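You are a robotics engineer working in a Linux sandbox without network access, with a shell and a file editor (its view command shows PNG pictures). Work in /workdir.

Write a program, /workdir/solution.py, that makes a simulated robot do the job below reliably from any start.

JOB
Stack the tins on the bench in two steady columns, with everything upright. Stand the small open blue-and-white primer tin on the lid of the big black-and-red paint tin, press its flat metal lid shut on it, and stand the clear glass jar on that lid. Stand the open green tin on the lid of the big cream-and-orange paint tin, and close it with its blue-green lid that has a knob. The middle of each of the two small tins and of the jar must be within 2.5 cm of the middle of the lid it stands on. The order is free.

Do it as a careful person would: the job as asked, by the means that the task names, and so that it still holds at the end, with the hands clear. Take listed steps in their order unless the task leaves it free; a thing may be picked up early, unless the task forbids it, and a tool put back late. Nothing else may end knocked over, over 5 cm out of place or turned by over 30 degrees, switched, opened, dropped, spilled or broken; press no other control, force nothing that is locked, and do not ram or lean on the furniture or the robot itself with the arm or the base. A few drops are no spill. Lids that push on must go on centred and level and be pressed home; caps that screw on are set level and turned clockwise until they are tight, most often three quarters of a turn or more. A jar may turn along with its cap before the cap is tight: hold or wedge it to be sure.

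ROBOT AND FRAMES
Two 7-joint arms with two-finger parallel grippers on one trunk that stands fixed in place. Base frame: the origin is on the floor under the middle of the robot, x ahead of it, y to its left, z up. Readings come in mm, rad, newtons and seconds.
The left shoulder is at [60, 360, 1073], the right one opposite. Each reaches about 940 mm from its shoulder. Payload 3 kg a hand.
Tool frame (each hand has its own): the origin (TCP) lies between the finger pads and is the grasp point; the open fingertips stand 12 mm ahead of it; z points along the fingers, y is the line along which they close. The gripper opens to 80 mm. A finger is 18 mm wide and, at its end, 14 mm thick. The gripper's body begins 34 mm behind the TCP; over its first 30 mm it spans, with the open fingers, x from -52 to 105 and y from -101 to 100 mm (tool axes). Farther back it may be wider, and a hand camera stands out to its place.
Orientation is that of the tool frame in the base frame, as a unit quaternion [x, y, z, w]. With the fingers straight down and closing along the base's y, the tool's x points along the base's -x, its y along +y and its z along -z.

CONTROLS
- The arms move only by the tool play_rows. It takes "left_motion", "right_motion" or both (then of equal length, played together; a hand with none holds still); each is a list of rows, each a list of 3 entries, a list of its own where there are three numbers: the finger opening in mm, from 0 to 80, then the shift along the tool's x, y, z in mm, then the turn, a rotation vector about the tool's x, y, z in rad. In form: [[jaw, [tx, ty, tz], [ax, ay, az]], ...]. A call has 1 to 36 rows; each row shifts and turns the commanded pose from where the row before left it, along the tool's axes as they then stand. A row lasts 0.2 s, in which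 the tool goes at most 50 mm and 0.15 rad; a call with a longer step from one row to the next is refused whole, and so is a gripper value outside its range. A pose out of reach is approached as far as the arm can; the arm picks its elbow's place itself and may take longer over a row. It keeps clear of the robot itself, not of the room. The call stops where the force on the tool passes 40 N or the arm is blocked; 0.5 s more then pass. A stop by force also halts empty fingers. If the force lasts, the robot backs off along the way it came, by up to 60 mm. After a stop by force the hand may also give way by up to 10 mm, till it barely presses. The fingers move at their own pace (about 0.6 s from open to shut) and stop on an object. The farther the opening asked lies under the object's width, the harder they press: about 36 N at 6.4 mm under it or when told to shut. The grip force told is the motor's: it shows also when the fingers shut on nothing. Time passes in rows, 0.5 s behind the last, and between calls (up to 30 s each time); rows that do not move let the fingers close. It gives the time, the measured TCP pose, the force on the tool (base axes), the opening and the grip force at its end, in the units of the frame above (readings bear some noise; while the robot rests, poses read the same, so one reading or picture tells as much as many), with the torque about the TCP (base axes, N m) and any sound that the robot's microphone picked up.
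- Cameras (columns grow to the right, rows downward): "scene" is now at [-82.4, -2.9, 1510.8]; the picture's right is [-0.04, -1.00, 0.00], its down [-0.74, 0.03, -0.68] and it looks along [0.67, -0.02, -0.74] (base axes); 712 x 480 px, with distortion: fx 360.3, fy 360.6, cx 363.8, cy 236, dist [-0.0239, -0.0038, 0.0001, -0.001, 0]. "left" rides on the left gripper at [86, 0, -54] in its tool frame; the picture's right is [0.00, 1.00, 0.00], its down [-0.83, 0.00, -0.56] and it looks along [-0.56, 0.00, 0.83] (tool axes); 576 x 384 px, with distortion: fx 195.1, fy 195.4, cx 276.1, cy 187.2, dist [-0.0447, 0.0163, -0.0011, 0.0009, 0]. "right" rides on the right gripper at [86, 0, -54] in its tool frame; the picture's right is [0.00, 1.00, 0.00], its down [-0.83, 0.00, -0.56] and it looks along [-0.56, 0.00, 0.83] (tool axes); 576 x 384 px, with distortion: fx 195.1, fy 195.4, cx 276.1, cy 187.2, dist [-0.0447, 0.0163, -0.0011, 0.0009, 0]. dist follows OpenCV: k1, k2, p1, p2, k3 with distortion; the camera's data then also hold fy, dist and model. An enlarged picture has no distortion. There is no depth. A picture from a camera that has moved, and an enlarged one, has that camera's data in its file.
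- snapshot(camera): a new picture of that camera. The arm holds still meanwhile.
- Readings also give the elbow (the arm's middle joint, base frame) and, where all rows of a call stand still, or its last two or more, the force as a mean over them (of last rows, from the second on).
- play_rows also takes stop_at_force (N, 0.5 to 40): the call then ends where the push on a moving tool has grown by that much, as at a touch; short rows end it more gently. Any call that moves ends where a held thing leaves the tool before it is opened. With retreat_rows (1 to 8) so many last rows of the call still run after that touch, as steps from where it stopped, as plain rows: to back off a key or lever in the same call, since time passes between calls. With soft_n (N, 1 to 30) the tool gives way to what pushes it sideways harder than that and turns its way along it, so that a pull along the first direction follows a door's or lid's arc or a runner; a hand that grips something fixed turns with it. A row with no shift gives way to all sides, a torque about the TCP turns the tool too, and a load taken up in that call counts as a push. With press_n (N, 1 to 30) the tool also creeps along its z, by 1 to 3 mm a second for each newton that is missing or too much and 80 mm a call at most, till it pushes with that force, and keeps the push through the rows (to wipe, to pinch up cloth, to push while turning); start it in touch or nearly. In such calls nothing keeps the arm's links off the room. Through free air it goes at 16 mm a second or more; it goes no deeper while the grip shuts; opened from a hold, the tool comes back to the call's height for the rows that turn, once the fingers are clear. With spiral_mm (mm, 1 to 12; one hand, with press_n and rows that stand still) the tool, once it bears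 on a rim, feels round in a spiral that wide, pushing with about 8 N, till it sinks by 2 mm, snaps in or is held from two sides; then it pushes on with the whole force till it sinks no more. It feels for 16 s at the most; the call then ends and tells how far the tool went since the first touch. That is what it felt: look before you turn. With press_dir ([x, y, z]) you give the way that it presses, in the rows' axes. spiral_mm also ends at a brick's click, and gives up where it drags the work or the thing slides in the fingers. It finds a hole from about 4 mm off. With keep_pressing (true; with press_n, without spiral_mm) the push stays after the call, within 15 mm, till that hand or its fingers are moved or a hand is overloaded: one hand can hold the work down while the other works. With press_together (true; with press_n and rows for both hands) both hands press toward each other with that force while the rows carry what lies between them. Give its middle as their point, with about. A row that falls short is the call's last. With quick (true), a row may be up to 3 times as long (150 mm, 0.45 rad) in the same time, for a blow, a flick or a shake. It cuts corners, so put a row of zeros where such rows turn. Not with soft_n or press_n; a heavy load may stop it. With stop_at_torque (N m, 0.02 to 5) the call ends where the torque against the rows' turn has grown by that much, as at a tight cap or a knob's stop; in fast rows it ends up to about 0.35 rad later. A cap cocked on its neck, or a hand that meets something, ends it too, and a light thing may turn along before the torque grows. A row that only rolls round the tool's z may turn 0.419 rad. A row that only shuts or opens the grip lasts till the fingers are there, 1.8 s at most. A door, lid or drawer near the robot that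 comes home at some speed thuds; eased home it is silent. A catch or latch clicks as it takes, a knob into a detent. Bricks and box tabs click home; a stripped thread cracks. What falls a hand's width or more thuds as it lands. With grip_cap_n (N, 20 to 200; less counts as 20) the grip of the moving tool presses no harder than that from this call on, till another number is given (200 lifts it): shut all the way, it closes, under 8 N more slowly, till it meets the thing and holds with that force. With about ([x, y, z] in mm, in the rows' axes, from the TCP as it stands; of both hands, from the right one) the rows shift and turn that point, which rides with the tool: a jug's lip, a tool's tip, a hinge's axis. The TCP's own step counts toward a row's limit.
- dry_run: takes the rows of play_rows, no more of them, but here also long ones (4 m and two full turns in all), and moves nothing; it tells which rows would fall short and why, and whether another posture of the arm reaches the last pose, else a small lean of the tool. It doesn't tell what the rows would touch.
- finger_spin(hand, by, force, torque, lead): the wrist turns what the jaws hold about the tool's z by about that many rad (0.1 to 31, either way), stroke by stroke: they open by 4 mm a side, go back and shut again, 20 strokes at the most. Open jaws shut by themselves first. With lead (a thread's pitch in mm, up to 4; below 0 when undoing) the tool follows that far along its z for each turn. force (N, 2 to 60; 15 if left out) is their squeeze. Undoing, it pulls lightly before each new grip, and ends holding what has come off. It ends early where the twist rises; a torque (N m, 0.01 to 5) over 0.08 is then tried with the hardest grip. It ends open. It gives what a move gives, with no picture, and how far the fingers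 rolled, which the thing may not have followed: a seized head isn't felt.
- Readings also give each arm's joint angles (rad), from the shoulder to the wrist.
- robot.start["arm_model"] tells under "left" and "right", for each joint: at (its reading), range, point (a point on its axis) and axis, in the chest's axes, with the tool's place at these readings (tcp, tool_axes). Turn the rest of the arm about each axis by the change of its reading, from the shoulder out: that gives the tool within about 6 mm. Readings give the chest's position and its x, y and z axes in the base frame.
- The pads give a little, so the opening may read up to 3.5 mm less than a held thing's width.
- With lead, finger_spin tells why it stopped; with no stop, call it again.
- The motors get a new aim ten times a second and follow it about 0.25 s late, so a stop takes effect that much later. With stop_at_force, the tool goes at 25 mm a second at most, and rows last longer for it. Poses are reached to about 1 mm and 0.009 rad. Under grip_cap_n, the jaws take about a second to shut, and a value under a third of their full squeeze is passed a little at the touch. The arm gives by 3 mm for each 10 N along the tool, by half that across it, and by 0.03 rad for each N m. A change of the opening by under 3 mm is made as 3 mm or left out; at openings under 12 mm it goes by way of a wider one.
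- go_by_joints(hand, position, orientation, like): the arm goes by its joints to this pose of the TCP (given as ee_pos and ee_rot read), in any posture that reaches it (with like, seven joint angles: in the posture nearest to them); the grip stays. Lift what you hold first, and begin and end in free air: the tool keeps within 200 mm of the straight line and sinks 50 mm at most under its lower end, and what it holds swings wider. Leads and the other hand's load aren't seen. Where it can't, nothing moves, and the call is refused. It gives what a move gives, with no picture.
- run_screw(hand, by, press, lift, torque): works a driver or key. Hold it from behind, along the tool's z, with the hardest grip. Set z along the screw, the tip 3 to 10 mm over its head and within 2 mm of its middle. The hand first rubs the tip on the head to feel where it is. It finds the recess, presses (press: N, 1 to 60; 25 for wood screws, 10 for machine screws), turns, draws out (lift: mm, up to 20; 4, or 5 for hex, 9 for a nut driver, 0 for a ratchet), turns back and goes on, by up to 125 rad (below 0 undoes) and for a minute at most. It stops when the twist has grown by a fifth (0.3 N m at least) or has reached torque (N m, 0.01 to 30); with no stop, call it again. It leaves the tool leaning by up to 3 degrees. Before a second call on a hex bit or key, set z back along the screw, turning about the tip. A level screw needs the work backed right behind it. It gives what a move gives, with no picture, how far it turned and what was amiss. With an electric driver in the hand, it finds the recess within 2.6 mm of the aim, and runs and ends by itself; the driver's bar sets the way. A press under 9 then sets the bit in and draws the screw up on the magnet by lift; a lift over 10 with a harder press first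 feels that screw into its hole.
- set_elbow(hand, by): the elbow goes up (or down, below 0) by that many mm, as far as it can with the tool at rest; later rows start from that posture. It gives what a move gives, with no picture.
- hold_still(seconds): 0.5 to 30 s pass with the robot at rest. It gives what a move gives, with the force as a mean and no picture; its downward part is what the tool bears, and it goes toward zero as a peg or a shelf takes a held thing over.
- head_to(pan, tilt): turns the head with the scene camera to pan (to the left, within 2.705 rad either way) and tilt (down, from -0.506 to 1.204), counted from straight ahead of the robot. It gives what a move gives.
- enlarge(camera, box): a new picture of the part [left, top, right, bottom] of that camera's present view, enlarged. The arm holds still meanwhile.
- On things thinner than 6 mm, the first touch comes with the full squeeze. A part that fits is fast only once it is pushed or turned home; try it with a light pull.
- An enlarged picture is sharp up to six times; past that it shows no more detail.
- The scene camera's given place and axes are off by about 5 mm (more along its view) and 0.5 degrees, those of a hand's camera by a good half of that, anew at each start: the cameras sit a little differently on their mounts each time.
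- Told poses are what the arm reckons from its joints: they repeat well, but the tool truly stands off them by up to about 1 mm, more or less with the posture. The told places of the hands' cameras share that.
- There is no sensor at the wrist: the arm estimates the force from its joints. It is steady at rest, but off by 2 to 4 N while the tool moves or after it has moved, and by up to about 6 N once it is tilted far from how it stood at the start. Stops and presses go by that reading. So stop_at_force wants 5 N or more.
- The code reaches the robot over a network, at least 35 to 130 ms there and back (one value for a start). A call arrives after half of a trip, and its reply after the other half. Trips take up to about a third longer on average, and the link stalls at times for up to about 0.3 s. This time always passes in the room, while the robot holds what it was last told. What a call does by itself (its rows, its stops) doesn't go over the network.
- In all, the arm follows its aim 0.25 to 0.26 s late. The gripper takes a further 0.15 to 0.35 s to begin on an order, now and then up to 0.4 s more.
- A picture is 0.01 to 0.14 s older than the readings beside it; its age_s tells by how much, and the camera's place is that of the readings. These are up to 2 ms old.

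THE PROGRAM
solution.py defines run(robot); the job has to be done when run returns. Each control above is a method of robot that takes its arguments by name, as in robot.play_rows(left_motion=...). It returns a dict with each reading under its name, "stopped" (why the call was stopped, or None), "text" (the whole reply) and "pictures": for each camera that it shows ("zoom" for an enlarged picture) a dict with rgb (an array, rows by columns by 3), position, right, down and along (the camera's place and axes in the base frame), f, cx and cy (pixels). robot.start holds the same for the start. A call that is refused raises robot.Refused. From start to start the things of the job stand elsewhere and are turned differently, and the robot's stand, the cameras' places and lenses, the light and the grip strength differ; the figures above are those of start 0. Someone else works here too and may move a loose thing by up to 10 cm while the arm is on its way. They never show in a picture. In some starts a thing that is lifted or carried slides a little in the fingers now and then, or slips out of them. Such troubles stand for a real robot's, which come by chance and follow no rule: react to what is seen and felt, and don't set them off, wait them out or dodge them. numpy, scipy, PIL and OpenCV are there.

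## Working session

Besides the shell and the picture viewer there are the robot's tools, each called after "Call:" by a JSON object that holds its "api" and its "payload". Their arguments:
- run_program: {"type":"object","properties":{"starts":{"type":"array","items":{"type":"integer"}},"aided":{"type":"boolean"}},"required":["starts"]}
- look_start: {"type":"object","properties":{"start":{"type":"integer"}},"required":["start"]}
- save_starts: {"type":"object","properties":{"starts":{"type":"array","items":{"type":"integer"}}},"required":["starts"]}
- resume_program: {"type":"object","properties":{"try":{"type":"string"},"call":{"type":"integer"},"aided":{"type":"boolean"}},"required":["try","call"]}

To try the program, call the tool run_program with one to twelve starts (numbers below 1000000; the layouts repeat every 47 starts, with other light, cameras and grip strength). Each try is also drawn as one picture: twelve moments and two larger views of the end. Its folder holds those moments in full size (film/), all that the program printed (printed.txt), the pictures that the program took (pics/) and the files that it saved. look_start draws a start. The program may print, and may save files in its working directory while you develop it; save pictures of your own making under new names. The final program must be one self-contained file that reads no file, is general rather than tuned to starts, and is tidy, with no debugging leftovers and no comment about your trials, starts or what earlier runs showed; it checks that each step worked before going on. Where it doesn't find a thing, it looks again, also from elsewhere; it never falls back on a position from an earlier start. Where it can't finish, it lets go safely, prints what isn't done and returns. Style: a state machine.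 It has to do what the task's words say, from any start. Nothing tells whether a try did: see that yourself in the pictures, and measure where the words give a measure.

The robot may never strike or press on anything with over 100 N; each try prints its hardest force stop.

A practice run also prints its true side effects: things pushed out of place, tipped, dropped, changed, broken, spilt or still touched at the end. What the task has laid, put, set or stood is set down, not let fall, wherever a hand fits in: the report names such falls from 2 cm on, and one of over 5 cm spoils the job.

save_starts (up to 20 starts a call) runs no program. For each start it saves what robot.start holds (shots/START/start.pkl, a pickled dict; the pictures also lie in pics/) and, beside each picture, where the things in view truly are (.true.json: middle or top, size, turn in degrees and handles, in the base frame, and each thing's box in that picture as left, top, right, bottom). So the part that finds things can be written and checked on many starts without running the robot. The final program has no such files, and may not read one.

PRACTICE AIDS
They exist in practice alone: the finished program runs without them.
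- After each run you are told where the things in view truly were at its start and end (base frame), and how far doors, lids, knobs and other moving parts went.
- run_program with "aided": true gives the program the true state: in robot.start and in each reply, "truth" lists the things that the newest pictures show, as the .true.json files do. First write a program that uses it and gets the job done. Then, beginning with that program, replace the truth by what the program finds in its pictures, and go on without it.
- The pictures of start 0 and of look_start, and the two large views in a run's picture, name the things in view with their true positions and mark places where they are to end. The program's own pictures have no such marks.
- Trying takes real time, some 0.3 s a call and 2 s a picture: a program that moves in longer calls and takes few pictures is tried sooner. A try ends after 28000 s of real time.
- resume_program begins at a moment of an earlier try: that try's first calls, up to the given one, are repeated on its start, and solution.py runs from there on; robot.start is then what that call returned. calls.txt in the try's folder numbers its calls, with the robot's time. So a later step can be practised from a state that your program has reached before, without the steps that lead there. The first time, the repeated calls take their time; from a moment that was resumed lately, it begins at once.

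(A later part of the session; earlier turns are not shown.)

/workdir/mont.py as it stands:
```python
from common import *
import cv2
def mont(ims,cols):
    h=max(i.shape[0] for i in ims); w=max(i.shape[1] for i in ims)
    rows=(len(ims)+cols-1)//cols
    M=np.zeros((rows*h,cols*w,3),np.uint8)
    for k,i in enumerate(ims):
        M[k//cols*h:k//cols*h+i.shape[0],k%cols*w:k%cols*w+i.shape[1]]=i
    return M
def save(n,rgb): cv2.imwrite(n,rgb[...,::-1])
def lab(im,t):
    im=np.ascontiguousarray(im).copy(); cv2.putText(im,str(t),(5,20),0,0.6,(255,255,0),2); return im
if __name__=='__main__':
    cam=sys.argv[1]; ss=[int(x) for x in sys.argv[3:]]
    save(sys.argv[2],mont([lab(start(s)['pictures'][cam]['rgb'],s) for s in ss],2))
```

```bash
cd /workdir && sed -n 361,700p src/d_job.py; cat dev.py; cat x_res.py
```

```text
            self.slide(arm, name, flat(self.world.seat(name) - self.world.feet[name]))
            arm.press(26, [arm.pose] * 14)
        arm.move(arm.pose.raised(45))
        if not self.heard_shut():
            raise Trouble(f"the {SHAPES[name].title} didn't snap shut")
        self.world.note_shut(name)
        self.link.lid_sound = None

    # The flat lid

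    def drag(self, arm, shift):
        """Slide the flat lid a little way under the fingertips, then measure it again."""
        name = "flat lid"
        pose = self.fingertips_on(name, self.world.top(name) - 0.25 * shift, arm, (0,))
        arm.jaw = 30.0
        arm.move(pose.no_lower_than(arm.pose.pos[2]))
        arm.creep(pose.raised(4))
        self.slide(arm, name, shift)
        arm.move(arm.pose.raised(85))
        self.measure(arm, name)

    def pinches(self, lid, edge):
        """(cost, (arm, side, pose)) for the ways to pinch the flat lid where it juts over the edge."""
        name, options = "flat lid", []
        for arm, side, swing in product(self.arms.values(), (1, -1), range(25, 80, 5)):
            angle = arm.bearing(lid) + side * swing
            spoke = edge.angle + np.clip(angle - edge.angle, -25, 25)
            skew = np.radians(abs(angle - spoke))
            radius = SHAPES[name].radius - PINCH_DEPTH + 12 * np.cos(skew) + 9 * np.sin(skew)
            pose = Pose(lid - radius * direction(spoke) + 1.7 * UP, level(angle, side * UP))
            laid = self.laying_pose(arm, side, pose.to_tool(lid), self.world.seat(name))
            body = pose.to_base(HAND_POINTS[HAND_POINTS[:, 2] <= -34])
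            drawn_back = pose.shifted(-30 * direction(angle))
            cost = (crowding(-edge.inset(body).max(), 15) + crowding(self.world.clearance(body, [name]))
                    + crowding(trunk_clearance(drawn_back.to_base(HAND_POINTS), arm.shoulder))
                    + crowding(self.world.clearance(laid.to_base(HAND_POINTS), [SUPPORT[name]]))
                    + sum(map(arm.strain, (pose, pose.no_lower_than(arm.shoulder[2]), laid)))
                    + ((swing - 32) / 20) ** 2 + 4 * skew ** 2 + 3 * (side == arm.outward))
            options.append((cost, (arm, side, pose)))
        return options

    @staticmethod
    def laying_pose(arm, side, held_at, top):
        """The pose that lays the pinched lid on the tin's rim, the lower finger just outside it."""
        rot = level(arm.bearing(top) + side * 43, side * UP)
        to_lid = rot @ held_at
        return Pose(top - to_lid - (PINCH_DEPTH + 4) * direction(heading(to_lid)), rot)

    def look_for_edge(self, arm):
        """Find the bench's front edge from above the flat lid, or else from nearer to the robot."""
        lid = self.world.feet["flat lid"]
        for back in (0, 90, 40):
            if back:
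                self.hover(lid - back * direction(heading(lid)), [arm])
            edge = find_edge(self.eyes.glance(arm.side), lid)
            if edge is not None:
                return edge
        raise Trouble("the bench's edge doesn't show")

    def slide_to_edge(self, arm, edge):
        """Drag the flat lid until it juts over the bench's front edge."""
        name = "flat lid"
        lid = self.world.feet[name]
        nearest = lid - (edge.inset(lid) - LID_INSET) * direction(edge.angle)
        spots = [nearest + along * direction(edge.angle + 90) for along in range(-120, 121, 40)]
        spots = [spot for spot in spots if apart(spot, nearest) <= 2.5 * apart(lid, nearest)]
        goal = min(spots, key=lambda spot: apart(spot, nearest) / 8
                   + min(cost for cost, _ in self.pinches(spot, edge)))
        for _ in range(9):
            lid = self.world.feet[name]
            if edge.inset(lid) < LID_INSET + 3 and apart(lid, goal) < 25:
                return
            self.drag(arm, (goal - lid) * min(1.0, 65 / apart(goal, lid)))
        raise Trouble("the flat lid doesn't slide to the bench's edge")

    def pinch(self, edge):
        """Take the flat lid by the part that juts over the edge; gives the arm and its side."""
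        name, tried = "flat lid", None
        for arm, side, pose in by_cost(self.pinches(self.world.feet[name], edge))[:6]:
            before = pose.shifted(-30 * pose.rot[:, 2])
            if (arm, side) != tried:
                tried = arm, side
                for each in self.arms.values():
                    self.park(each)
                arm.is_level, arm.jaw = True, HOLDS[name].open
                posture = self.LEVEL_POSTURE * (self.MIRROR if side == arm.outward else 1)
                arm.swing_to(before.raised(130), posture)
            laid = self.laying_pose(arm, side, pose.to_tool(self.world.feet[name]), self.world.seat(name))
            above = laid.raised(self.APPROACH + 25)
            if arm.reaches(before, pose, pose.no_lower_than(above.pos[2]), above, laid):
                arm.move(before.raised(130))
                arm.creep(before)
                arm.feel(pose, force=7)
                self.shut_on(arm, name)
                return arm, side
        raise Trouble("no arm can pinch the flat lid")

    def lay(self, edge):
        """Lay the flat lid on the primer tin, and push it flush with the tin's wall."""
        name, tin = "flat lid", "primer"
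        arm, side = self.pinch(edge)
        arm.move(arm.pose.raised(25))
        self.set_down(arm, self.bring(arm, lambda top: self.laying_pose(arm, side, arm.load.foot, top)))
        self.let_go(arm, 24, self.world.seat(name)[2])
        arm.move(arm.pose.shifted(-50 * arm.pose.rot[:, 2]))

        rim, angle = self.world.top(tin), heading(self.world.top(tin) - self.world.feet[name])
        angle = heading(arm.pose.rot[:, 2]) + np.clip(angle - heading(arm.pose.rot[:, 2]), -15, 15)
        arm.jaw = 64.0
        touching = np.sqrt(SHAPES[tin].radius ** 2 - (arm.jaw / 2) ** 2) + 12
        flush = Pose(rim - touching * direction(angle), level(angle, direction(angle - 90)))
        arm.move(flush.shifted(-60 * direction(angle)), flush.shifted(-30 * direction(angle)))
        arm.feel(flush.shifted(3 * direction(angle)), force=6, stride=2)
        self.world.feet[name] = rim
        arm.move(flush.shifted(-40 * direction(angle)), flush.shifted(-70 * direction(angle)).raised(130))
        self.park(arm)

    # After trouble

    def free_hand(self, arm):
        """Put back what the hand holds, open it and take it out of the way."""
        if arm.load:
            place = arm.load.taken_at
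            height = place.to_base(arm.load.foot)[2]
            if np.linalg.norm(arm.pose.pos - place.pos) > 5:
                self.travel(arm, place.raised(self.APPROACH))
                arm.feel(place.raised(-5), force=6, stride=1.5)
            self.let_go(arm, arm.width + 25, height)
        elif arm.jaw == 0:
            arm.set_jaw(min(arm.width + 25, 80))
        if arm.is_level:
            arm.move(arm.pose.shifted(-30 * arm.pose.rot[:, 2]))
            arm.move(arm.pose.raised(130))
        self.park(arm)


def trunk_clearance(points, shoulder):
    """The least gap between the points and the robot's own deck and shoulder."""
    deck = np.max([points[:, 0] - 160, abs(points[:, 1]) - 500, points[:, 2] - 740], axis=0)
    return min(deck.min(), np.linalg.norm(flat(points - shoulder), axis=1).min() - 110)


# --------------------------------------------------------------------------- the job

class State(Enum):
    SURVEY = auto()
    CALIBRATE = auto()
    STAND_PRIMER = auto()
    SLIDE_FLAT_LID = auto()
    LAY_FLAT_LID = auto()
    PRESS_FLAT_LID = auto()
    STAND_GREEN = auto()
    CAP_GREEN = auto()
    PRESS_KNOB_LID = auto()
    STAND_JAR = auto()
    RECOVER = auto()
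    FINISH = auto()
    DONE = auto()


class Job:
    """The state machine: each state has a method of its name that gives the next state."""

    MOST_TRIES = 6
    MOST_RECOVERIES = 18
    CALIBRATION_VIEWS = ((0, 15, 70, 0), (-80, 0, 0, 0), (0, -10, 0, 40), (80, 0, 0, 0))
    SUBJECT = {State.STAND_PRIMER: "primer", State.SLIDE_FLAT_LID: "flat lid",
               State.LAY_FLAT_LID: "flat lid", State.PRESS_FLAT_LID: "flat lid",
               State.STAND_GREEN: "green", State.CAP_GREEN: "knob lid",
               State.PRESS_KNOB_LID: "knob lid", State.STAND_JAR: "jar"}

    def __init__(self, robot):
        self.worker = Worker(robot)
        self.world, self.eyes, self.arms = self.worker.world, self.worker.eyes, self.worker.arms
        self.tries = Counter()
        self.handled = []
        self.edge = None

    def run(self):
        state = State.SURVEY
        while state is not State.DONE:
            self.tries[state] += 1
            try:
                if state in self.SUBJECT:
                    self.handled.append(self.SUBJECT[state])
                    self.worker.untwist()
                state = getattr(self, state.name.lower())()
            except Trouble as trouble:
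                print(f"{state.name}: {trouble}")
                state = State.RECOVER if self.tries[State.RECOVER] < self.MOST_RECOVERIES else State.FINISH

    def next_step(self):
        """The first step that is still to be done and can be tried."""
        world = self.world
        due = {
            State.CALIBRATE: not self.tries[State.CALIBRATE],
            State.STAND_PRIMER: not world.is_seated("primer") and not world.is_up("flat lid"),
            State.SLIDE_FLAT_LID: world.is_seated("primer") and not world.is_up("flat lid"),
            State.PRESS_FLAT_LID: world.is_up("flat lid") and "flat lid" not in world.shut,
            State.STAND_GREEN: not world.is_seated("green") and not world.is_up("knob lid"),
            State.CAP_GREEN: world.is_seated("green") and not world.is_up("knob lid"),
            State.PRESS_KNOB_LID: world.is_up("knob lid") and "knob lid" not in world.shut,
            State.STAND_JAR: "flat lid" in world.shut and not world.is_seated("jar"),
        }
        for state, is_due in due.items():
            name = self.SUBJECT.get(state)
            at_hand = name is None or {name, SUPPORT[name]} <= set(world.feet)
            if is_due and at_hand and self.tries[state] < self.MOST_TRIES:
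                return state
        return State.FINISH

    def missing(self):
        return [name for name in SHAPES if name not in self.world.feet]

    def search(self, camera, views, grid, names, leeway=0.0):
        """Look closely at the places of the grid where the views suggest the named things."""
        for name in names:
            places = [foot for foot in likely_places(views, name, grid) if self.world.can_stand(name, foot)]
            for place in places[:3]:
                if self.eyes.sight(camera, name, place, 35, leeway):
                    break

    def searches(self):
        """Search for the missing things in ever more ways, pausing after each."""
        ahead = np.array([550.0, 0.0, BENCH_HEIGHT])
        is_start = self.tries[State.SURVEY] == 1
        views = [view for view, _ in self.eyes.latest.values()] if is_start else [self.eyes.whole("scene")]
        solid = [name for name in self.missing() if not SHAPES[name].glass]
        yield self.search("scene", views, square_grid(ahead, 1000, 2.5)[:, 180:-180], solid)

        middle = np.mean([flat(foot) for foot in self.world.feet.values()] or [flat(ahead)], axis=0)
        across = direction(heading(middle) + 90)
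        spots = [middle + side * across + BENCH_HEIGHT * UP for side in (0, -280, 280, -560, 560)]
        for spot in spots[:3]:
            view = self.eyes.enlarged("scene", spot, 260, 110)
            yield self.search("scene", [view], square_grid(spot, 320, 1.1), self.missing())

        for name, support in SUPPORT.items():
            if name in self.missing() and name in self.handled and support in self.world.feet:
                seat = self.world.seat(name)
                arm = self.worker.hover(seat + SHAPES[name].height * UP)
                leeway = -0.2 if name == "flat lid" else 0.0    # the open tin's rim looks much like it
                yield self.eyes.sight(arm.side, name, seat, 60, leeway)

        for spot in spots:
            with suppress(OutOfReach):
                arm = self.worker.hover(spot - 60 * direction(heading(middle)) + 190 * UP)
                view = self.eyes.whole(arm.side)
                yield self.search(arm.side, [view], square_grid(spot, 320, 1.2), self.missing())
                dropped = [name for name in self.missing() if name in self.handled and name != "jar"]
                yield self.search(arm.side, [view], square_grid(spot + PROPPED * UP, 220, 1.2), dropped, 0.1)

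    def survey(self):
        """Find the things that have no known place, looking from elsewhere as long as one is missing."""
        for _ in self.searches():
            if set(self.missing()) <= {"timer"}:
                break
        self.eyes.sort_lookalikes()
        return self.next_step()

    def calibrate(self):
        """Let each hand's camera see one thing from several sides, then reconcile all cameras."""
        for arm in self.arms.values():
            near = [name for name in ("flat lid", "primer", "green", "knob lid")
                    if name in self.world.feet and 330 < apart(self.world.feet[name], arm.shoulder) < 720]
            if near:
                name = near[0]
                for turn, tilt, back, rise in self.CALIBRATION_VIEWS:
                    top = self.world.top(name)
                    angle = arm.bearing(top) + turn
                    pose = Pose(top + 130 * UP - back * direction(angle), leaning(angle, tilt))
                    with suppress(OutOfReach):
                        self.worker.travel(arm, pose.no_lower_than(Worker.HOVER_HEIGHT).raised(rise))
                        self.eyes.glance(arm.side)
        self.eyes.calibrate()
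        return self.next_step()

    def stand_primer(self):
        self.worker.stand("primer")
        return self.next_step()

    def slide_flat_lid(self):
        arm = self.worker.examine("flat lid")
        self.edge = self.edge or self.worker.look_for_edge(arm)
        self.worker.slide_to_edge(arm, self.edge)
        return State.LAY_FLAT_LID

    def lay_flat_lid(self):
        self.worker.lay(self.edge)
        return self.next_step()

    def press_flat_lid(self):
        self.worker.press_shut("flat lid")
        return self.next_step()

    def stand_green(self):
        self.worker.stand("green")
        return self.next_step()

    def cap_green(self):
        self.worker.cap()
        return self.next_step()

    def press_knob_lid(self):
        self.worker.press_shut("knob lid")
        return self.next_step()

    def stand_jar(self):
        self.worker.stand("jar")
        return self.next_step()

    def recover(self):
        """Free the hands, then look anew for the thing that was handled last."""
        for arm in self.arms.values():
            self.worker.free_hand(arm)
        if self.handled:
            self.world.lose(self.handled[-1])
        return State.SURVEY

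    def finish(self):
        """Take the hands clear and say what isn't done."""
        for arm in self.arms.values():
            try:
                self.worker.free_hand(arm)
            except Trouble as trouble:
                print(f"FINISH: {trouble}")
        for name, support in SUPPORT.items():
            if not self.world.is_seated(name):
                print(f"Not done: the {SHAPES[name].title} isn't in place on the {SHAPES[support].title}.")
            elif name.endswith("lid") and name not in self.world.shut:
                print(f"Not done: the {SHAPES[name].title} isn't pressed shut.")
        return State.DONE


def run(robot):
    Job(robot).run()


# ======================= dev only =======================
import resource, pickle, time, traceback
np.set_printoptions(precision=1, suppress=True, linewidth=200)
TRUTH = {}
DATA = []
def log(*a):
    with open('log.txt', 'a') as f: print(*a, file=f)
def _truth(things):
    big = []
    for t in things or []:
        if 'size' not in t: continue
        n = t['name']; k = {'primer tin': 'primer', 'brush jar': 'jar', 'spacer tin': 'green', 'setting timer': 'timer'}.get(n)
        if n == 'lid':
            if sorted(t['size'])[1] > 135 and 'handles' not in t:
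                if not any(apart(np.array(b['centre']), np.array(t['centre'])) < 20 for b in big): big.append(t)
            else: k = 'knob lid' if 'handles' in t else 'flat lid'
        if k: _set(k, t)
    if 'black' not in TRUTH and len(big) == 2:
        big.sort(key=lambda t: -t['centre'][1]); TRUTH['black'], TRUTH['cream'] = big
    elif 'black' in TRUTH:
        for t in big: _set(min(('black', 'cream'), key=lambda k: apart(np.array(TRUTH[k]['centre']), np.array(t['centre']))), t)
def _set(k, t):
    if k in TRUTH and (np.linalg.norm(np.subtract(t['centre'], TRUTH[k]['centre'])) > 1.5 or abs(t['tilt'] - TRUTH[k]['tilt']) > 1):
        log('        TRUE', k, TRUTH[k]['centre'], '->', t['centre'], 'tilt', t['tilt'], t['foot_top_z'])
    TRUTH[k] = t
def _err(name, foot):
    return (foot[:2] - TRUTH[name]['centre'][:2]) if name in TRUTH else None
_N = [0]
_call = Link.call
def call(self, control, **a):
    r = _call(self, control, **a); _N[0] += 1
    h = a.get('hand') or ('left' if 'left_motion' in a else 'right' if 'right_motion' in a else None)
    extra = [l for l in r['text'].split('\n') if l.startswith('heard')]
    if control == 'dry_run':
        if 'every row' not in r['text']: log('    #%d dry' % _N[0], r['text'][:600])
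    elif h:
        opts = {k: v for k, v in a.items() if k in ('stop_at_force', 'press_n', 'spiral_mm')}
        log('    #%d %.1f' % (_N[0], r['time_s']), h[0], control[:4], len(a.get(h + '_motion', [])), opts or '', r[h + '_ee_pos'], 'F', r[h + '_force'], 'T', r[h + '_ft_torque'], 'w', r[h + '_width'], r[h + '_grasp_force'], 'q', np.array(r[h + '_joint angles']), (r['stopped'] or '')[:90], *extra)
    _truth(r.get('truth'))
    return r
Link.call = call
_view = Eyes.view
def view(self, camera, picture):
    v = _view(self, camera, picture); v.idx = len(DATA)
    p = dict(picture); p['rgb'] = None
    DATA.append(dict(n=_N[0], camera=camera, pic=p, offset=self.offsets[camera], bodies=v.bodies, truth=dict(TRUTH), pose=tuple(self.carrier(camera)), by=[f.name for f in traceback.extract_stack()[-9:-1]], finds=[]))
    return v
Eyes.view = view
_find = View.find
def find(self, name, near, span):
    r = _find(self, name, near, span); DATA[self.idx]['finds'].append((name, near, span))
    by = [f.name for f in traceback.extract_stack()[-4:-1]]
    log('      #%d find' % _N[0], by[1], self.camera, name, span, 'pitch %.2f' % self.pitch(near), ' '.join('%.2f' % s for s, _ in r), r[0][1] if r else None, 'err', _err(name, r[0][1]) if r else None)
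    return r
View.find = find
_fit = View.fit
def fit(self, name, foot, span, **k):
    r = _fit(self, name, foot, span, **k)
    if k: log('      #%d fit' % _N[0], name, '%.2f' % r[0], r[1] - foot, 'err', _err(name, r[1]))
    return r
View.fit = fit
_edge = find_edge
def find_edge(view, lid):
    e = _edge(view, lid); log('      EDGE', e, e and e.inset(lid)); return e
def _wrap(name):
    f = getattr(Job, name)
    def g(self):
        log('STATE', name, '#%d' % _N[0], 't=%.0f' % self.worker.link.readings['time_s'], 'rss=%d' % (resource.getrusage(0).ru_maxrss // 1024), 'sys=%.0f' % resource.getrusage(0).ru_stime, 'cpu %.0f' % time.process_time())
        try: r = f(self)
        except Trouble as t:
            log('TROUBLE', name, t); raise
        log('  world', ' '.join('%s%s' % (k, _err(k, v) if k in TRUTH else v) for k, v in self.world.feet.items()))
        if name == 'calibrate': log('  offsets', {k: np.r_[v[:3], v[3:] * 1000] for k, v in self.eyes.offsets.items()})
        return r
    setattr(Job, name, g)
for _s in State:
    if _s is not State.DONE: _wrap(_s.name.lower())
_choose = Worker.choose_grip
def choose(self, name):
    g = _choose(self, name); log('  GRIP', name, g.arm.side, g[1:]); return g
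Worker.choose_grip = choose
_run = run
def run(robot):
    _truth(robot.start.get('truth'))
    try: _run(robot)
    except Exception:
        log(traceback.format_exc()); raise
    finally: pickle.dump(DATA, open('data.pkl', 'wb'))

def resume(robot, feet, shut, handled):
    for c in ('scene', 'left', 'right'):
        robot.start.setdefault('pictures', {})[c] = robot.snapshot(camera=c)['pictures'][c]
    job = Job(robot); w = job.world
    for a, q in (('left', [0.091, -0.23, 0.084, 2.042, 0.017, 1.33, 0.169]), ('right', [0.14, -0.244, 0.148, 1.92, 0.035, 1.464, 0.279])): job.arms[a].home_posture = q
    for k, v in feet.items(): w.feet[k] = np.array(v, float)
    w.shut = set(shut); job.tries[State.CALIBRATE] = 1; job.tries[State.SURVEY] = 1; job.handled = list(handled)
    job.eyes.sort_lookalikes = lambda: None
    job.run()
def _run(robot):
    resume(robot, {'black': (776, 141, 762), 'cream': (828, -73, 762), 'primer': (781, 145, 923), 'flat lid': (780, 145, 1040), 'knob lid': (670, -400, 762), 'timer': (630, 160, 762), 'jar': (625, -74, 762)}, ['flat lid'], ['primer', 'flat lid', 'green'])
```

```bash
cd /workdir && cat t28.py; cat ed.py; cat rs.py; ls runs | tail -30; ls runs/038*/ runs/038*/pics | head -60
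```

```text
from dv import *
import re
d='runs/035_start139/pics/'
for f in sorted(glob.glob(d+'*.png')):
    n=int(os.path.basename(f)[:3])
    if not 169<=n<=222: continue
    p=json.load(open(f[:-4]+'.json')); p['rgb']=np.ascontiguousarray(cv2.imread(f)[...,::-1])
    try: v=View('x',p,np.zeros(6),{})
    except KeyError as e: print(n,list(p)); break
    near=np.array([673,-303,771.])
    if v.covers(v.project(near+135*UP)):
        r=v.find('green',near,35); print(os.path.basename(f),v.eye.round(),'%.2f'%r[0][0],r[0][1].round())
class Ed:
    def __init__(s,f): s.f='/workdir/src/'+f; s.s=open(s.f).read()
    def r(s,a,b,n=1):
        assert s.s.count(a)==n or n is None and a in s.s,(s.s.count(a),a); s.s=s.s.replace(a,b); return s
    def span(s,a,b,new):
        assert s.s.count(a)==1,(s.s.count(a),a); i=s.s.index(a); j=s.s.index(b,i+1); s.s=s.s[:i]+new+s.s[j:]; return s
    def w(s): open(s.f,'w').write(s.s)
# one-line summaries of dev runs
import sys,glob,re,pickle,numpy as np
for run in sorted(glob.glob('runs/%s_*'%sys.argv[1]),key=lambda r:int(r.split('start')[1])):
    L=open(run+'/log.txt').read().split('\n')
    tr=[l[8:] for l in L if l.startswith('TROUBLE')]+['CRASH '+L[-3] for l in L if l.startswith('Traceback')]
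    t=[l for l in L if l.startswith('STATE')][-1].split()
    print(run[5:],*t[3:],'snaps',sum('heard: snap' in l or ', snap' in l for l in L),'spiral' if any('spiral' in l for l in L) else '',set(re.findall(r'heard: (\w+)','\n'.join(L)))-{'snap'} or '','grips',sum('GRIP' in l for l in L),'maxtilt',max([0]+[int(x) for x in re.findall(r'TRUE.* tilt (\d+)','\n'.join(L))]),'|',' ; '.join(tr)[:400])
030_start128
030_start129
030_start130
030_start131
031_start122
032_start122
033_start122
034_start20
034_start24
034_start30
034_start32
034_start43
035_start132
035_start133
035_start134
035_start135
035_start136
035_start137
035_start138
035_start139
036_start140
036_start141
036_start142
036_start143
036_start144
036_start145
036_start146
036_start171
037_start137
038_start139
runs/038_start139/:
calls.txt
data.pkl
film
film.png
log.txt
pics
printed.txt
solution.py

runs/038_start139/pics:
170_scene.json
170_scene.png
171_left.json
171_left.png
172_right.json
172_right.png
173_scene.json
173_scene.png
174_zoom.json
174_zoom.png
175_zoom.json
175_zoom.png
176_zoom.json
176_zoom.png
177_zoom.json
177_zoom.png
178_zoom.json
178_zoom.png
179_zoom.json
179_zoom.png
180_zoom.json
180_zoom.png
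181_zoom.json
181_zoom.png
182_zoom.json
182_zoom.png
183_zoom.json
183_zoom.png
184_zoom.json
184_zoom.png
185_zoom.json
185_zoom.png
186_zoom.json
186_zoom.png
187_zoom.json
187_zoom.png
188_zoom.json
188_zoom.png
191_zoom.json
191_zoom.png
197_left.json
197_left.png
198_zoom.json
198_zoom.png
199_zoom.json
199_zoom.png
200_zoom.json
200_zoom.png
201_zoom.json
```

View /workdir/runs/038_start139/film.png

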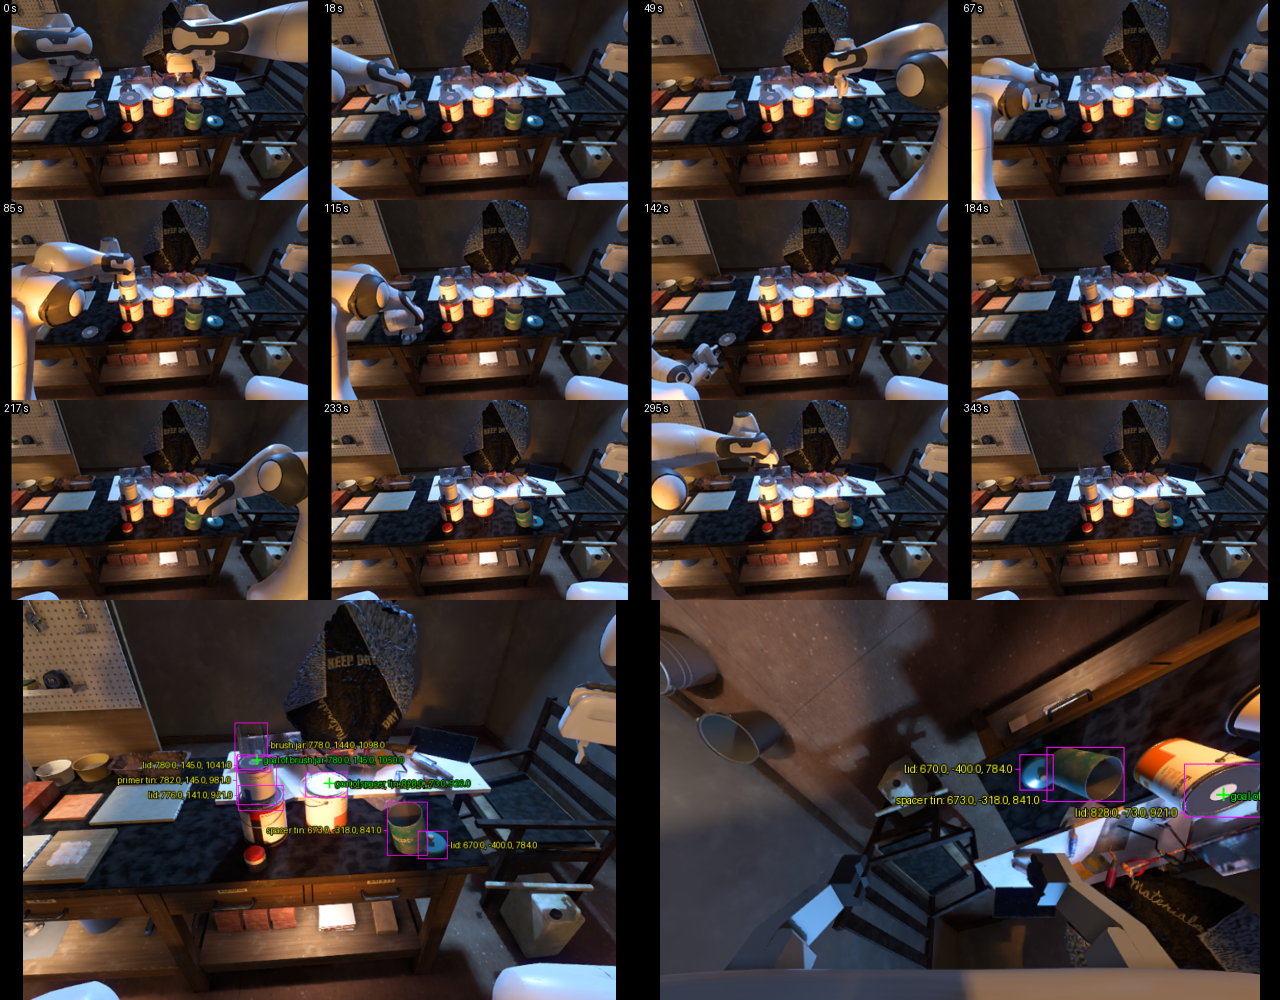

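```bash
cd /workdir && cat runs/038_start139/log.txt | cut -c1-200 | head -90; cat dv.py; grep -n "TRUE green\|TRUE knob" runs/03[58]_start139/log.txt | tail
```

```text
STATE survey #0 t=233 rss=98 sys=0 cpu 1
      #2 find sight scene green 35 pitch 0.69 0.04 0.00 0.00 0.00 [1038.6  229.7  762. ] err [365.6 547.7]
      #3 find sight scene green 35 pitch 0.56 0.22 0.21 0.19 0.17 0.15 [ 677.4 -281.4  762. ] err [ 4.4 36.6]
      #4 find sight scene green 35 pitch 0.55 0.23 0.23 0.18 0.16 0.11 [ 553.5 -329.6  762. ] err [-119.5  -11.6]
      #6 find sight scene green 35 pitch 0.55 0.22 0.22 0.18 0.17 0.14 [ 677.6 -281.3  762. ] err [ 4.6 36.7]
      #7 find sight scene green 35 pitch 0.55 0.18 0.18 0.12 0.10 0.09 [534.4 168.3 762. ] err [-138.6  486.3]
      #8 find sight scene green 35 pitch 0.57 0.24 0.21 0.20 0.14 0.14 [734.1  16.2 762. ] err [ 61.1 334.2]
      #10 find sight scene green 35 pitch 0.55 0.23 0.23 0.18 0.15 0.11 [ 554.1 -328.   762. ] err [-118.9  -10. ]
      #11 find sight scene green 35 pitch 0.55 0.22 0.22 0.19 0.17 0.13 [ 677.7 -281.5  762. ] err [ 4.7 36.5]
      #12 find sight scene green 35 pitch 0.64 0.18 0.18 0.17 0.16 0.13 [ 849.1 -457.7  762. ] err [ 176.1 -139.7]
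      #14 find sight scene green 35 pitch 0.56 0.16 0.16 0.13 0.13 0.11 [632.5 496.4 762. ] err [-40.5 814.4]
      #15 find sight scene green 35 pitch 0.55 0.18 0.18 0.12 0.10 0.08 [535.  168.4 762. ] err [-138.   486.4]
      #16 find sight scene green 35 pitch 0.62 0.16 0.14 0.12 0.12 0.12 [863.4 353.5 762. ] err [190.4 671.5]
    #18 241.9 r play 24  [783.6, -85.9, 1168.3] F [1.9, -2.5, -0.6] T [0.29, -0.25, 0.05] w 79.9 0.1 q [ 0.3  0.4  0.1  1.4 -0.1  0.8  0. ] 
      #19 find sight right green 60 pitch 0.67 0.26 0.20 0.16 0.14 0.13 [809.6 -39.2 923. ] err [136.6 278.8]
    #21 247.5 r play 24  [363.2, -536.2, 1252.1] F [0.8, 1.3, 0.7] T [-0.03, 0.02, -0.04] w 79.9 0.0 q [-0.2 -0.7 -0.2  2.2 -0.1  1.6  0.2] 
    #23 252.9 l play 24  [653.4, 12.3, 1062.6] F [-0.3, -0.3, -0.6] T [0.13, -0.08, 0.14] w 79.9 0.1 q [ 0.1  0.4  0.5  1.7 -0.2  1.   0.1] 
      #25 find sight left green 35 pitch 0.67 0.25 0.25 0.15 0.11 0.08 [ 668.  -293.3  762. ] err [-5.  24.7]
      #26 find sight left green 35 pitch 0.68 0.21 0.21 0.21 0.18 0.05 [758.9 -37.5 762. ] err [ 85.9 280.5]
      #27 find sight left green 35 pitch 0.62 0.19 0.18 0.17 0.16 0.12 [ 886.5 -243.8  762. ] err [213.5  74.2]
      #28 find sight left green 35 pitch 0.69 0.24 0.17 0.17 0.17 0.15 [754.2 -34.3 771. ] err [ 81.2 283.7]
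      #29 find sight left green 35 pitch 0.71 0.19 0.19 0.18 0.12 0.09 [ 622.1 -193.5  771. ] err [-50.9 124.5]
      #30 find sight left green 35 pitch 0.62 0.21 0.21 0.18 0.13 0.13 [ 872.7 -228.2  771. ] err [199.7  89.8]
    #32 259.6 l play 24  [363.6, 537.9, 1250.1] F [0.3, -1.0, -1.1] T [0.0, -0.01, 0.08] w 79.9 0.0 q [-0.4 -0.6 -0.1  2.2 -0.   1.6  0. ] 
    #34 263.6 r play 17  [654.5, -275.0, 1062.5] F [0.6, -2.1, 1.4] T [0.2, -0.1, -0.1] w 79.9 0.1 q [ 0.2  0.1 -0.   2.  -0.   0.8  0. ] 
      #36 find sight right green 35 pitch 0.73 0.37 0.37 0.36 0.15 0.10 [ 680.7 -307.8  762. ] err [ 7.7 10.2]
      #37 find sight right green 35 pitch 0.69 0.27 0.27 0.22 0.18 0.14 [696.6  -8.  762. ] err [ 23.6 310. ]
      #38 find sight right green 35 pitch 0.69 0.16 0.16 0.12 0.08 0.07 [ 727.2 -150.1  762. ] err [ 54.2 167.9]
      #39 find sight right green 35 pitch 0.74 0.37 0.36 0.16 0.11 0.09 [ 667.2 -303.5  771. ] err [-5.8 14.5]
      #40 find sight right green 35 pitch 0.62 0.18 0.18 0.11 0.07 0.06 [ 952.  -219.7  771. ] err [279.   98.3]
      #41 find sight right green 35 pitch 0.66 0.16 0.14 0.13 0.13 0.13 [ 848.2 -341.4  771. ] err [175.2 -23.4]
    #43 268.8 r play 17  [363.5, -536.7, 1252.2] F [1.1, -0.3, -0.6] T [0.08, 0.01, -0.03] w 79.9 0.0 q [-0.2 -0.7 -0.2  2.2 -0.1  1.6  0.1] 
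    #45 272.8 l play 17  [650.8, 287.7, 1062.1] F [-1.3, 0.3, -0.6] T [-0.07, -0.15, -0.01] w 79.9 0.0 q [-0.1  0.1  0.2  2.1 -0.   0.8  0. ] 
      #47 find sight left green 35 pitch 0.63 0.14 0.12 0.11 0.10 0.10 [895. 286. 762.] err [222. 604.]
      #48 find sight left green 35 pitch 0.63 0.20 0.19 0.19 0.18 0.13 [903.1 198.9 762. ] err [230.1 516.9]
      #49 find sight left green 35 pitch 0.64 0.20 0.20 0.19 0.15 0.13 [946.7 539.9 762. ] err [273.7 857.9]
      #50 find sight left green 35 pitch 0.63 0.14 0.13 0.13 0.11 0.11 [913.1 280.5 771. ] err [240.1 598.5]
      #51 find sight left green 35 pitch 0.69 0.22 0.22 0.13 0.10 0.09 [745.1 287.3 771. ] err [ 72.1 605.3]
      #52 find sight left green 35 pitch 0.65 0.14 0.14 0.12 0.10 0.07 [845.3 279.6 771. ] err [172.3 597.6]
    #54 278.0 l play 17  [362.9, 535.8, 1252.6] F [1.0, -0.6, -0.6] T [0.03, 0.04, 0.15] w 79.9 0.0 q [-0.4 -0.6 -0.1  2.2 -0.   1.6  0. ] 
    #56 281.4 r play 14  [657.5, -550.3, 1061.7] F [1.1, -0.9, 0.7] T [0.22, 0.0, -0.07] w 79.9 0.1 q [-0.1  0.2 -0.2  1.9  0.1  0.9 -0. ] 
      #58 find sight right green 35 pitch 0.63 0.23 0.23 0.16 0.14 0.10 [ 910.5 -616.3  762. ] err [ 237.5 -298.3]
      #59 find sight right green 35 pitch 0.69 0.23 0.21 0.20 0.15 0.14 [ 839.6 -261.5  762. ] err [166.6  56.5]
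      #60 find sight right green 35 pitch 0.68 0.16 0.16 0.14 0.13 0.10 [ 760.2 -601.9  762. ] err [  87.2 -283.9]
      #61 find sight right green 35 pitch 0.64 0.19 0.15 0.10 0.10 0.08 [ 893.2 -606.5  771. ] err [ 220.2 -288.5]
      #62 find sight right green 35 pitch 0.69 0.19 0.14 0.12 0.12 0.09 [ 735.2 -621.2  771. ] err [  62.2 -303.2]
      #63 find sight right green 35 pitch 0.68 0.20 0.20 0.16 0.15 0.14 [ 851.2 -433.3  771. ] err [ 178.2 -115.3]
    #65 286.0 r play 14  [362.9, -533.4, 1252.4] F [1.2, 0.0, 0.7] T [0.09, 0.09, -0.13] w 79.9 0.0 q [-0.2 -0.7 -0.2  2.2 -0.2  1.6  0.2] 
    #67 289.4 l play 14  [648.2, 561.7, 1062.8] F [-0.6, -0.4, -0.4] T [-0.17, -0.04, 0.03] w 79.9 0.1 q [-0.3  0.1 -0.   2.   0.   0.9  0. ] 
      #69 find sight left green 35 pitch 0.64 0.24 0.24 0.21 0.19 0.16 [815.1 751.9 762. ] err [ 142.1 1069.9]
      #70 find sight left green 35 pitch 0.63 0.21 0.19 0.19 0.18 0.17 [969.9 583.4 762. ] err [296.9 901.4]
      #71 find sight left green 35 pitch 0.66 0.41 0.38 0.37 0.11 0.03 [1054.6  825.9  762. ] err [ 381.6 1143.9]
      #72 find sight left green 35 pitch 0.65 0.24 0.21 0.19 0.19 0.18 [798.5 754.  771. ] err [ 125.5 1072. ]
      #73 find sight left green 35 pitch 0.73 0.18 0.17 0.17 0.15 0.12 [634.7 691.4 771. ] err [ -38.3 1009.4]
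      #74 find sight left green 35 pitch 0.71 0.18 0.17 0.16 0.15 0.12 [635.5 690.6 771. ] err [ -37.5 1008.6]
  world black[0. 0.] cream[0. 0.] primer[-1.  0.] flat lid[0. 0.] knob lid[0. 0.] timer[0. 0.] jar[0. 0.]
STATE stand_jar #74 t=289 rss=173 sys=0 cpu 7
  GRIP jar left (24, -35.5, 95.0)
    #77 294.9 l play 17  [750.6, 153.1, 1154.4] F [-0.6, 0.7, -1.1] T [-0.1, -0.04, -0.08] w 79.9 0.0 q [ 0.1  0.3  0.3  1.5 -0.1  0.9  0.1] 
      #78 find sight left flat lid 28 pitch 0.52 0.89 0.89 0.17 0.14 0.08 [ 777.6  145.1 1040. ] err [-2.4  0.1]
    #80 298.6 l play 14  [603.3, -102.4, 967.6] F [-0.1, 0.2, -0.4] T [0.06, -0.05, -0.02] w 38.2 0.1 q [ 0.4  0.5  0.4  1.9 -0.4  0.4  0.3] 
      #81 find glance left knob lid 30 pitch 2.06 0.15 0.15 0.11 0.07 0.06 [ 667.8 -407.4  762. ] err [-2.2 -7.4]
      #81 find glance left knob lid 125 pitch 2.06 0.19 0.18 0.15 0.14 0.11 [ 650.2 -333.1  762. ] err [-19.8  66.9]
      #81 find glance left jar 30 pitch 1.03 0.47 0.47 0.06 0.04 0.01 [623.  -74.6 762. ] err [-2.  -0.6]
      #82 find sight left jar 28 pitch 0.71 0.54 0.54 0.01 [623.6 -74.  762. ] err [-1.4  0. ]
    #83 302.6 l play 15 {'stop_at_force': 9.0} [601.9, -101.7, 896.1] F [1.0, -0.9, -1.7] T [0.13, 0.04, -0.05] w 38.2 0.0 q [ 0.4  0.6  0.3  1.9 -0.5  0.3  0.4] 
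      #84 fit jar 0.27 [ 1.6 -0.9  0. ] err [ 0.2 -0.9]
    #85 304.1 l play 4  [604.0, -102.6, 967.2] F [0.2, -1.1, -1.8] T [0.02, -0.05, -0.07] w 38.2 0.1 q [ 0.4  0.5  0.3  1.9 -0.4  0.4  0.3] 
      #86 find sight left jar 28 pitch 0.72 0.54 0.54 0.05 0.01 [623.6 -74.6 762. ] err [-1.4 -0.6]
    #87 307.8 l play 15 {'stop_at_force': 9.0} [602.1, -102.2, 897.2] F [-0.6, -0.8, -1.0] T [-0.01, -0.06, 0.1] w 38.2 0.2 q [ 0.4  0.6  0.3  1.9 -0.4  0.3  0.4] 
    #88 310.2 l play 9 {'stop_at_force': 9.0} [602.1, -102.3, 856.7] F [-0.8, 0.4, -0.8] T [-0.1, -0.27, 0.04] w 38.2 0.1 q [ 0.5  0.7  0.2  1.8 -0.5  0.2  0.4] 
    #89 311.8 l play 3  [601.8, -102.4, 857.2] F [-1.8, 0.8, -0.7] T [-0.07, -0.29, 0.03] w 5.0 37.7 q [ 0.5  0.7  0.2  1.8 -0.5  0.2  0.4] 
    #92 314.1 l play 7  [602.5, -102.3, 926.8] F [-0.6, -0.2, -3.8] T [-0.27, -0.22, -0.14] w 5.0 37.4 q [ 0.4  0.5  0.3  1.9 -0.4  0.4  0.3] 
        TRUE jar [624.0, -74.0, 817.0] -> [624.0, -74.0, 887.0] tilt 0 [832.0, 942.0]
    #93 316.2 l play 8  [652.4, -29.5, 927.9] F [-1.2, -0.7, -3.4] T [0.0, -0.19, -0.08] w 5.0 36.7 q [ 0.2  0.5  0.3  1.9 -0.3  0.3  0.1] 
        TRUE jar [624.0, -74.0, 887.0] -> [674.0, -1.0, 888.0] tilt 0 [833.0, 943.0]
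    #95 321.3 l play 22  [652.6, -28.2, 1188.0] F [-0.4, -0.2, -2.9] T [-0.08, -0.05, -0.12] w 5.0 37.3 q [ 0.1  0.3  0.5  1.6 -0.1  0.9  0. ] 
        TRUE jar [674.0, -1.0, 888.0] -> [674.0, -1.0, 1148.0] tilt 0 [1093.0, 1203.0]
    #96 324.9 l play 15  [756.8, 116.7, 1188.1] F [-0.3, -0.5, -3.2] T [-0.07, -0.14, -0.1] w 5.0 36.7 q [-0.1  0.4  0.4  1.4 -0.   1.  -0.3] 
        TRUE jar [674.0, -1.0, 1148.0] -> [778.0, 145.0, 1148.0] tilt 0 [1093.0, 1203.0]
      #97 fit flat lid 0.84 [-1.8  1.6  0. ] err [-4.2  1.7]
    #98 328.5 l play 15 {'stop_at_force': 7} [756.2, 116.0, 1144.9] F [-0.6, 0.2, -1.9] T [-0.05, 0.04, -0.07] w 5.0 36.9 q [-0.1  0.4  0.4  1.5 -0.   0.9 -0.3] 
        TRUE jar [778.0, 145.0, 1148.0] -> [778.0, 144.0, 1105.0] tilt 0 [1049.0, 1160.0]
    #99 331.6 l play 23 {'stop_at_force': 5.5} [755.8, 116.1, 1138.1] F [0.4, -0.2, 0.1] T [-0.04, 0.06, -0.1] w 5.0 37.0 q [-0.1  0.4  0.4  1.6 -0.   0.8 -0.3] stopped in row 12 (left hand): the forc
        TRUE jar [778.0, 144.0, 1105.0] -> [778.0, 144.0, 1098.0] tilt 0 [1043.0, 1153.0]
    #100 333.1 l play 3  [755.8, 116.1, 1138.1] F [0.3, -0.3, -0.1] T [0.02, 0.03, -0.14] w 32.0 0.1 q [-0.1  0.4  0.4  1.6 -0.   0.8 -0.3] 
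    #101 335.7 l play 10 {'stop_at_force': 9.0} [755.7, 116.2, 1182.7] F [-0.1, 0.1, -1.6] T [-0.11, -0.21, -0.25] w 32.0 0.1 q [-0.   0.4  0.4  1.5 -0.   0.9 -0.3] 
    #103 336.7 l play 2  [756.0, 116.5, 1202.1] F [-0.5, 0.1, -2.1] T [-0.08, -0.12, -0.21] w 32.0 0.0 q [-0.   0.4  0.4  1.4 -0.   1.  -0.3] 
    #104 338.5 l play 6  [734.9, 157.4, 1264.1] F [-0.8, 0.3, -2.5] T [-0.2, -0.22, -0.1] w 32.0 0.0 q [-0.   0.2  0.4  1.5 -0.1  0.9  0. ] 
      #105 find sight left jar 28 pitch 0.64 0.60 0.60 0.39 [ 776.6  144.  1043.5] err [-1.4  0. ]
# offline access to the views of dev runs
import pickle,glob,json,os,sys,cv2,numpy as np
import prog
from prog import *
from mont import mont,save,lab
np.set_printoptions(precision=2,suppress=True,linewidth=190)
def load(run):
    D=pickle.load(open(run+'/data.pkl','rb')); fs=[f for f in sorted(glob.glob(run+'/pics/*.png'),key=lambda f:int(os.path.basename(f).split('_')[0])) if '/000_' not in f]
    for d in D[:3]: d['file']=run+'/pics/000_%s.png'%d['camera']
    for d,f in zip(D[3:],fs): d['file']=f
    return [d for d in D if 'file' in d]
def view(d,offset=None):
    p=dict(d['pic']); p['rgb']=np.ascontiguousarray(cv2.imread(d['file'])[...,::-1]); return View(d['camera'],p,d['offset'] if offset is None else offset,d['bodies'])
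def tfoot(d,name):
    t=d['truth'][name]; return np.r_[t['centre'][:2],t['foot_top_z'][0]]
def draw(v,name=None,foot=None,k=1,gain=True):
    im=np.clip((v.tone-50)*1.25,0,255).astype('u1') if gain else v.rgb.copy()
    im=cv2.resize(im,None,fx=k,fy=k,interpolation=cv2.INTER_CUBIC)
    if name:
        for p in v.project(foot+np.vstack([l[0] for l in outline(SHAPES[name],foot,v.eye)]))[::5]: cv2.circle(im,tuple(np.round((p+.5)*k-.5).astype(int).tolist()),1,(255,0,0),-1)
    return im
```

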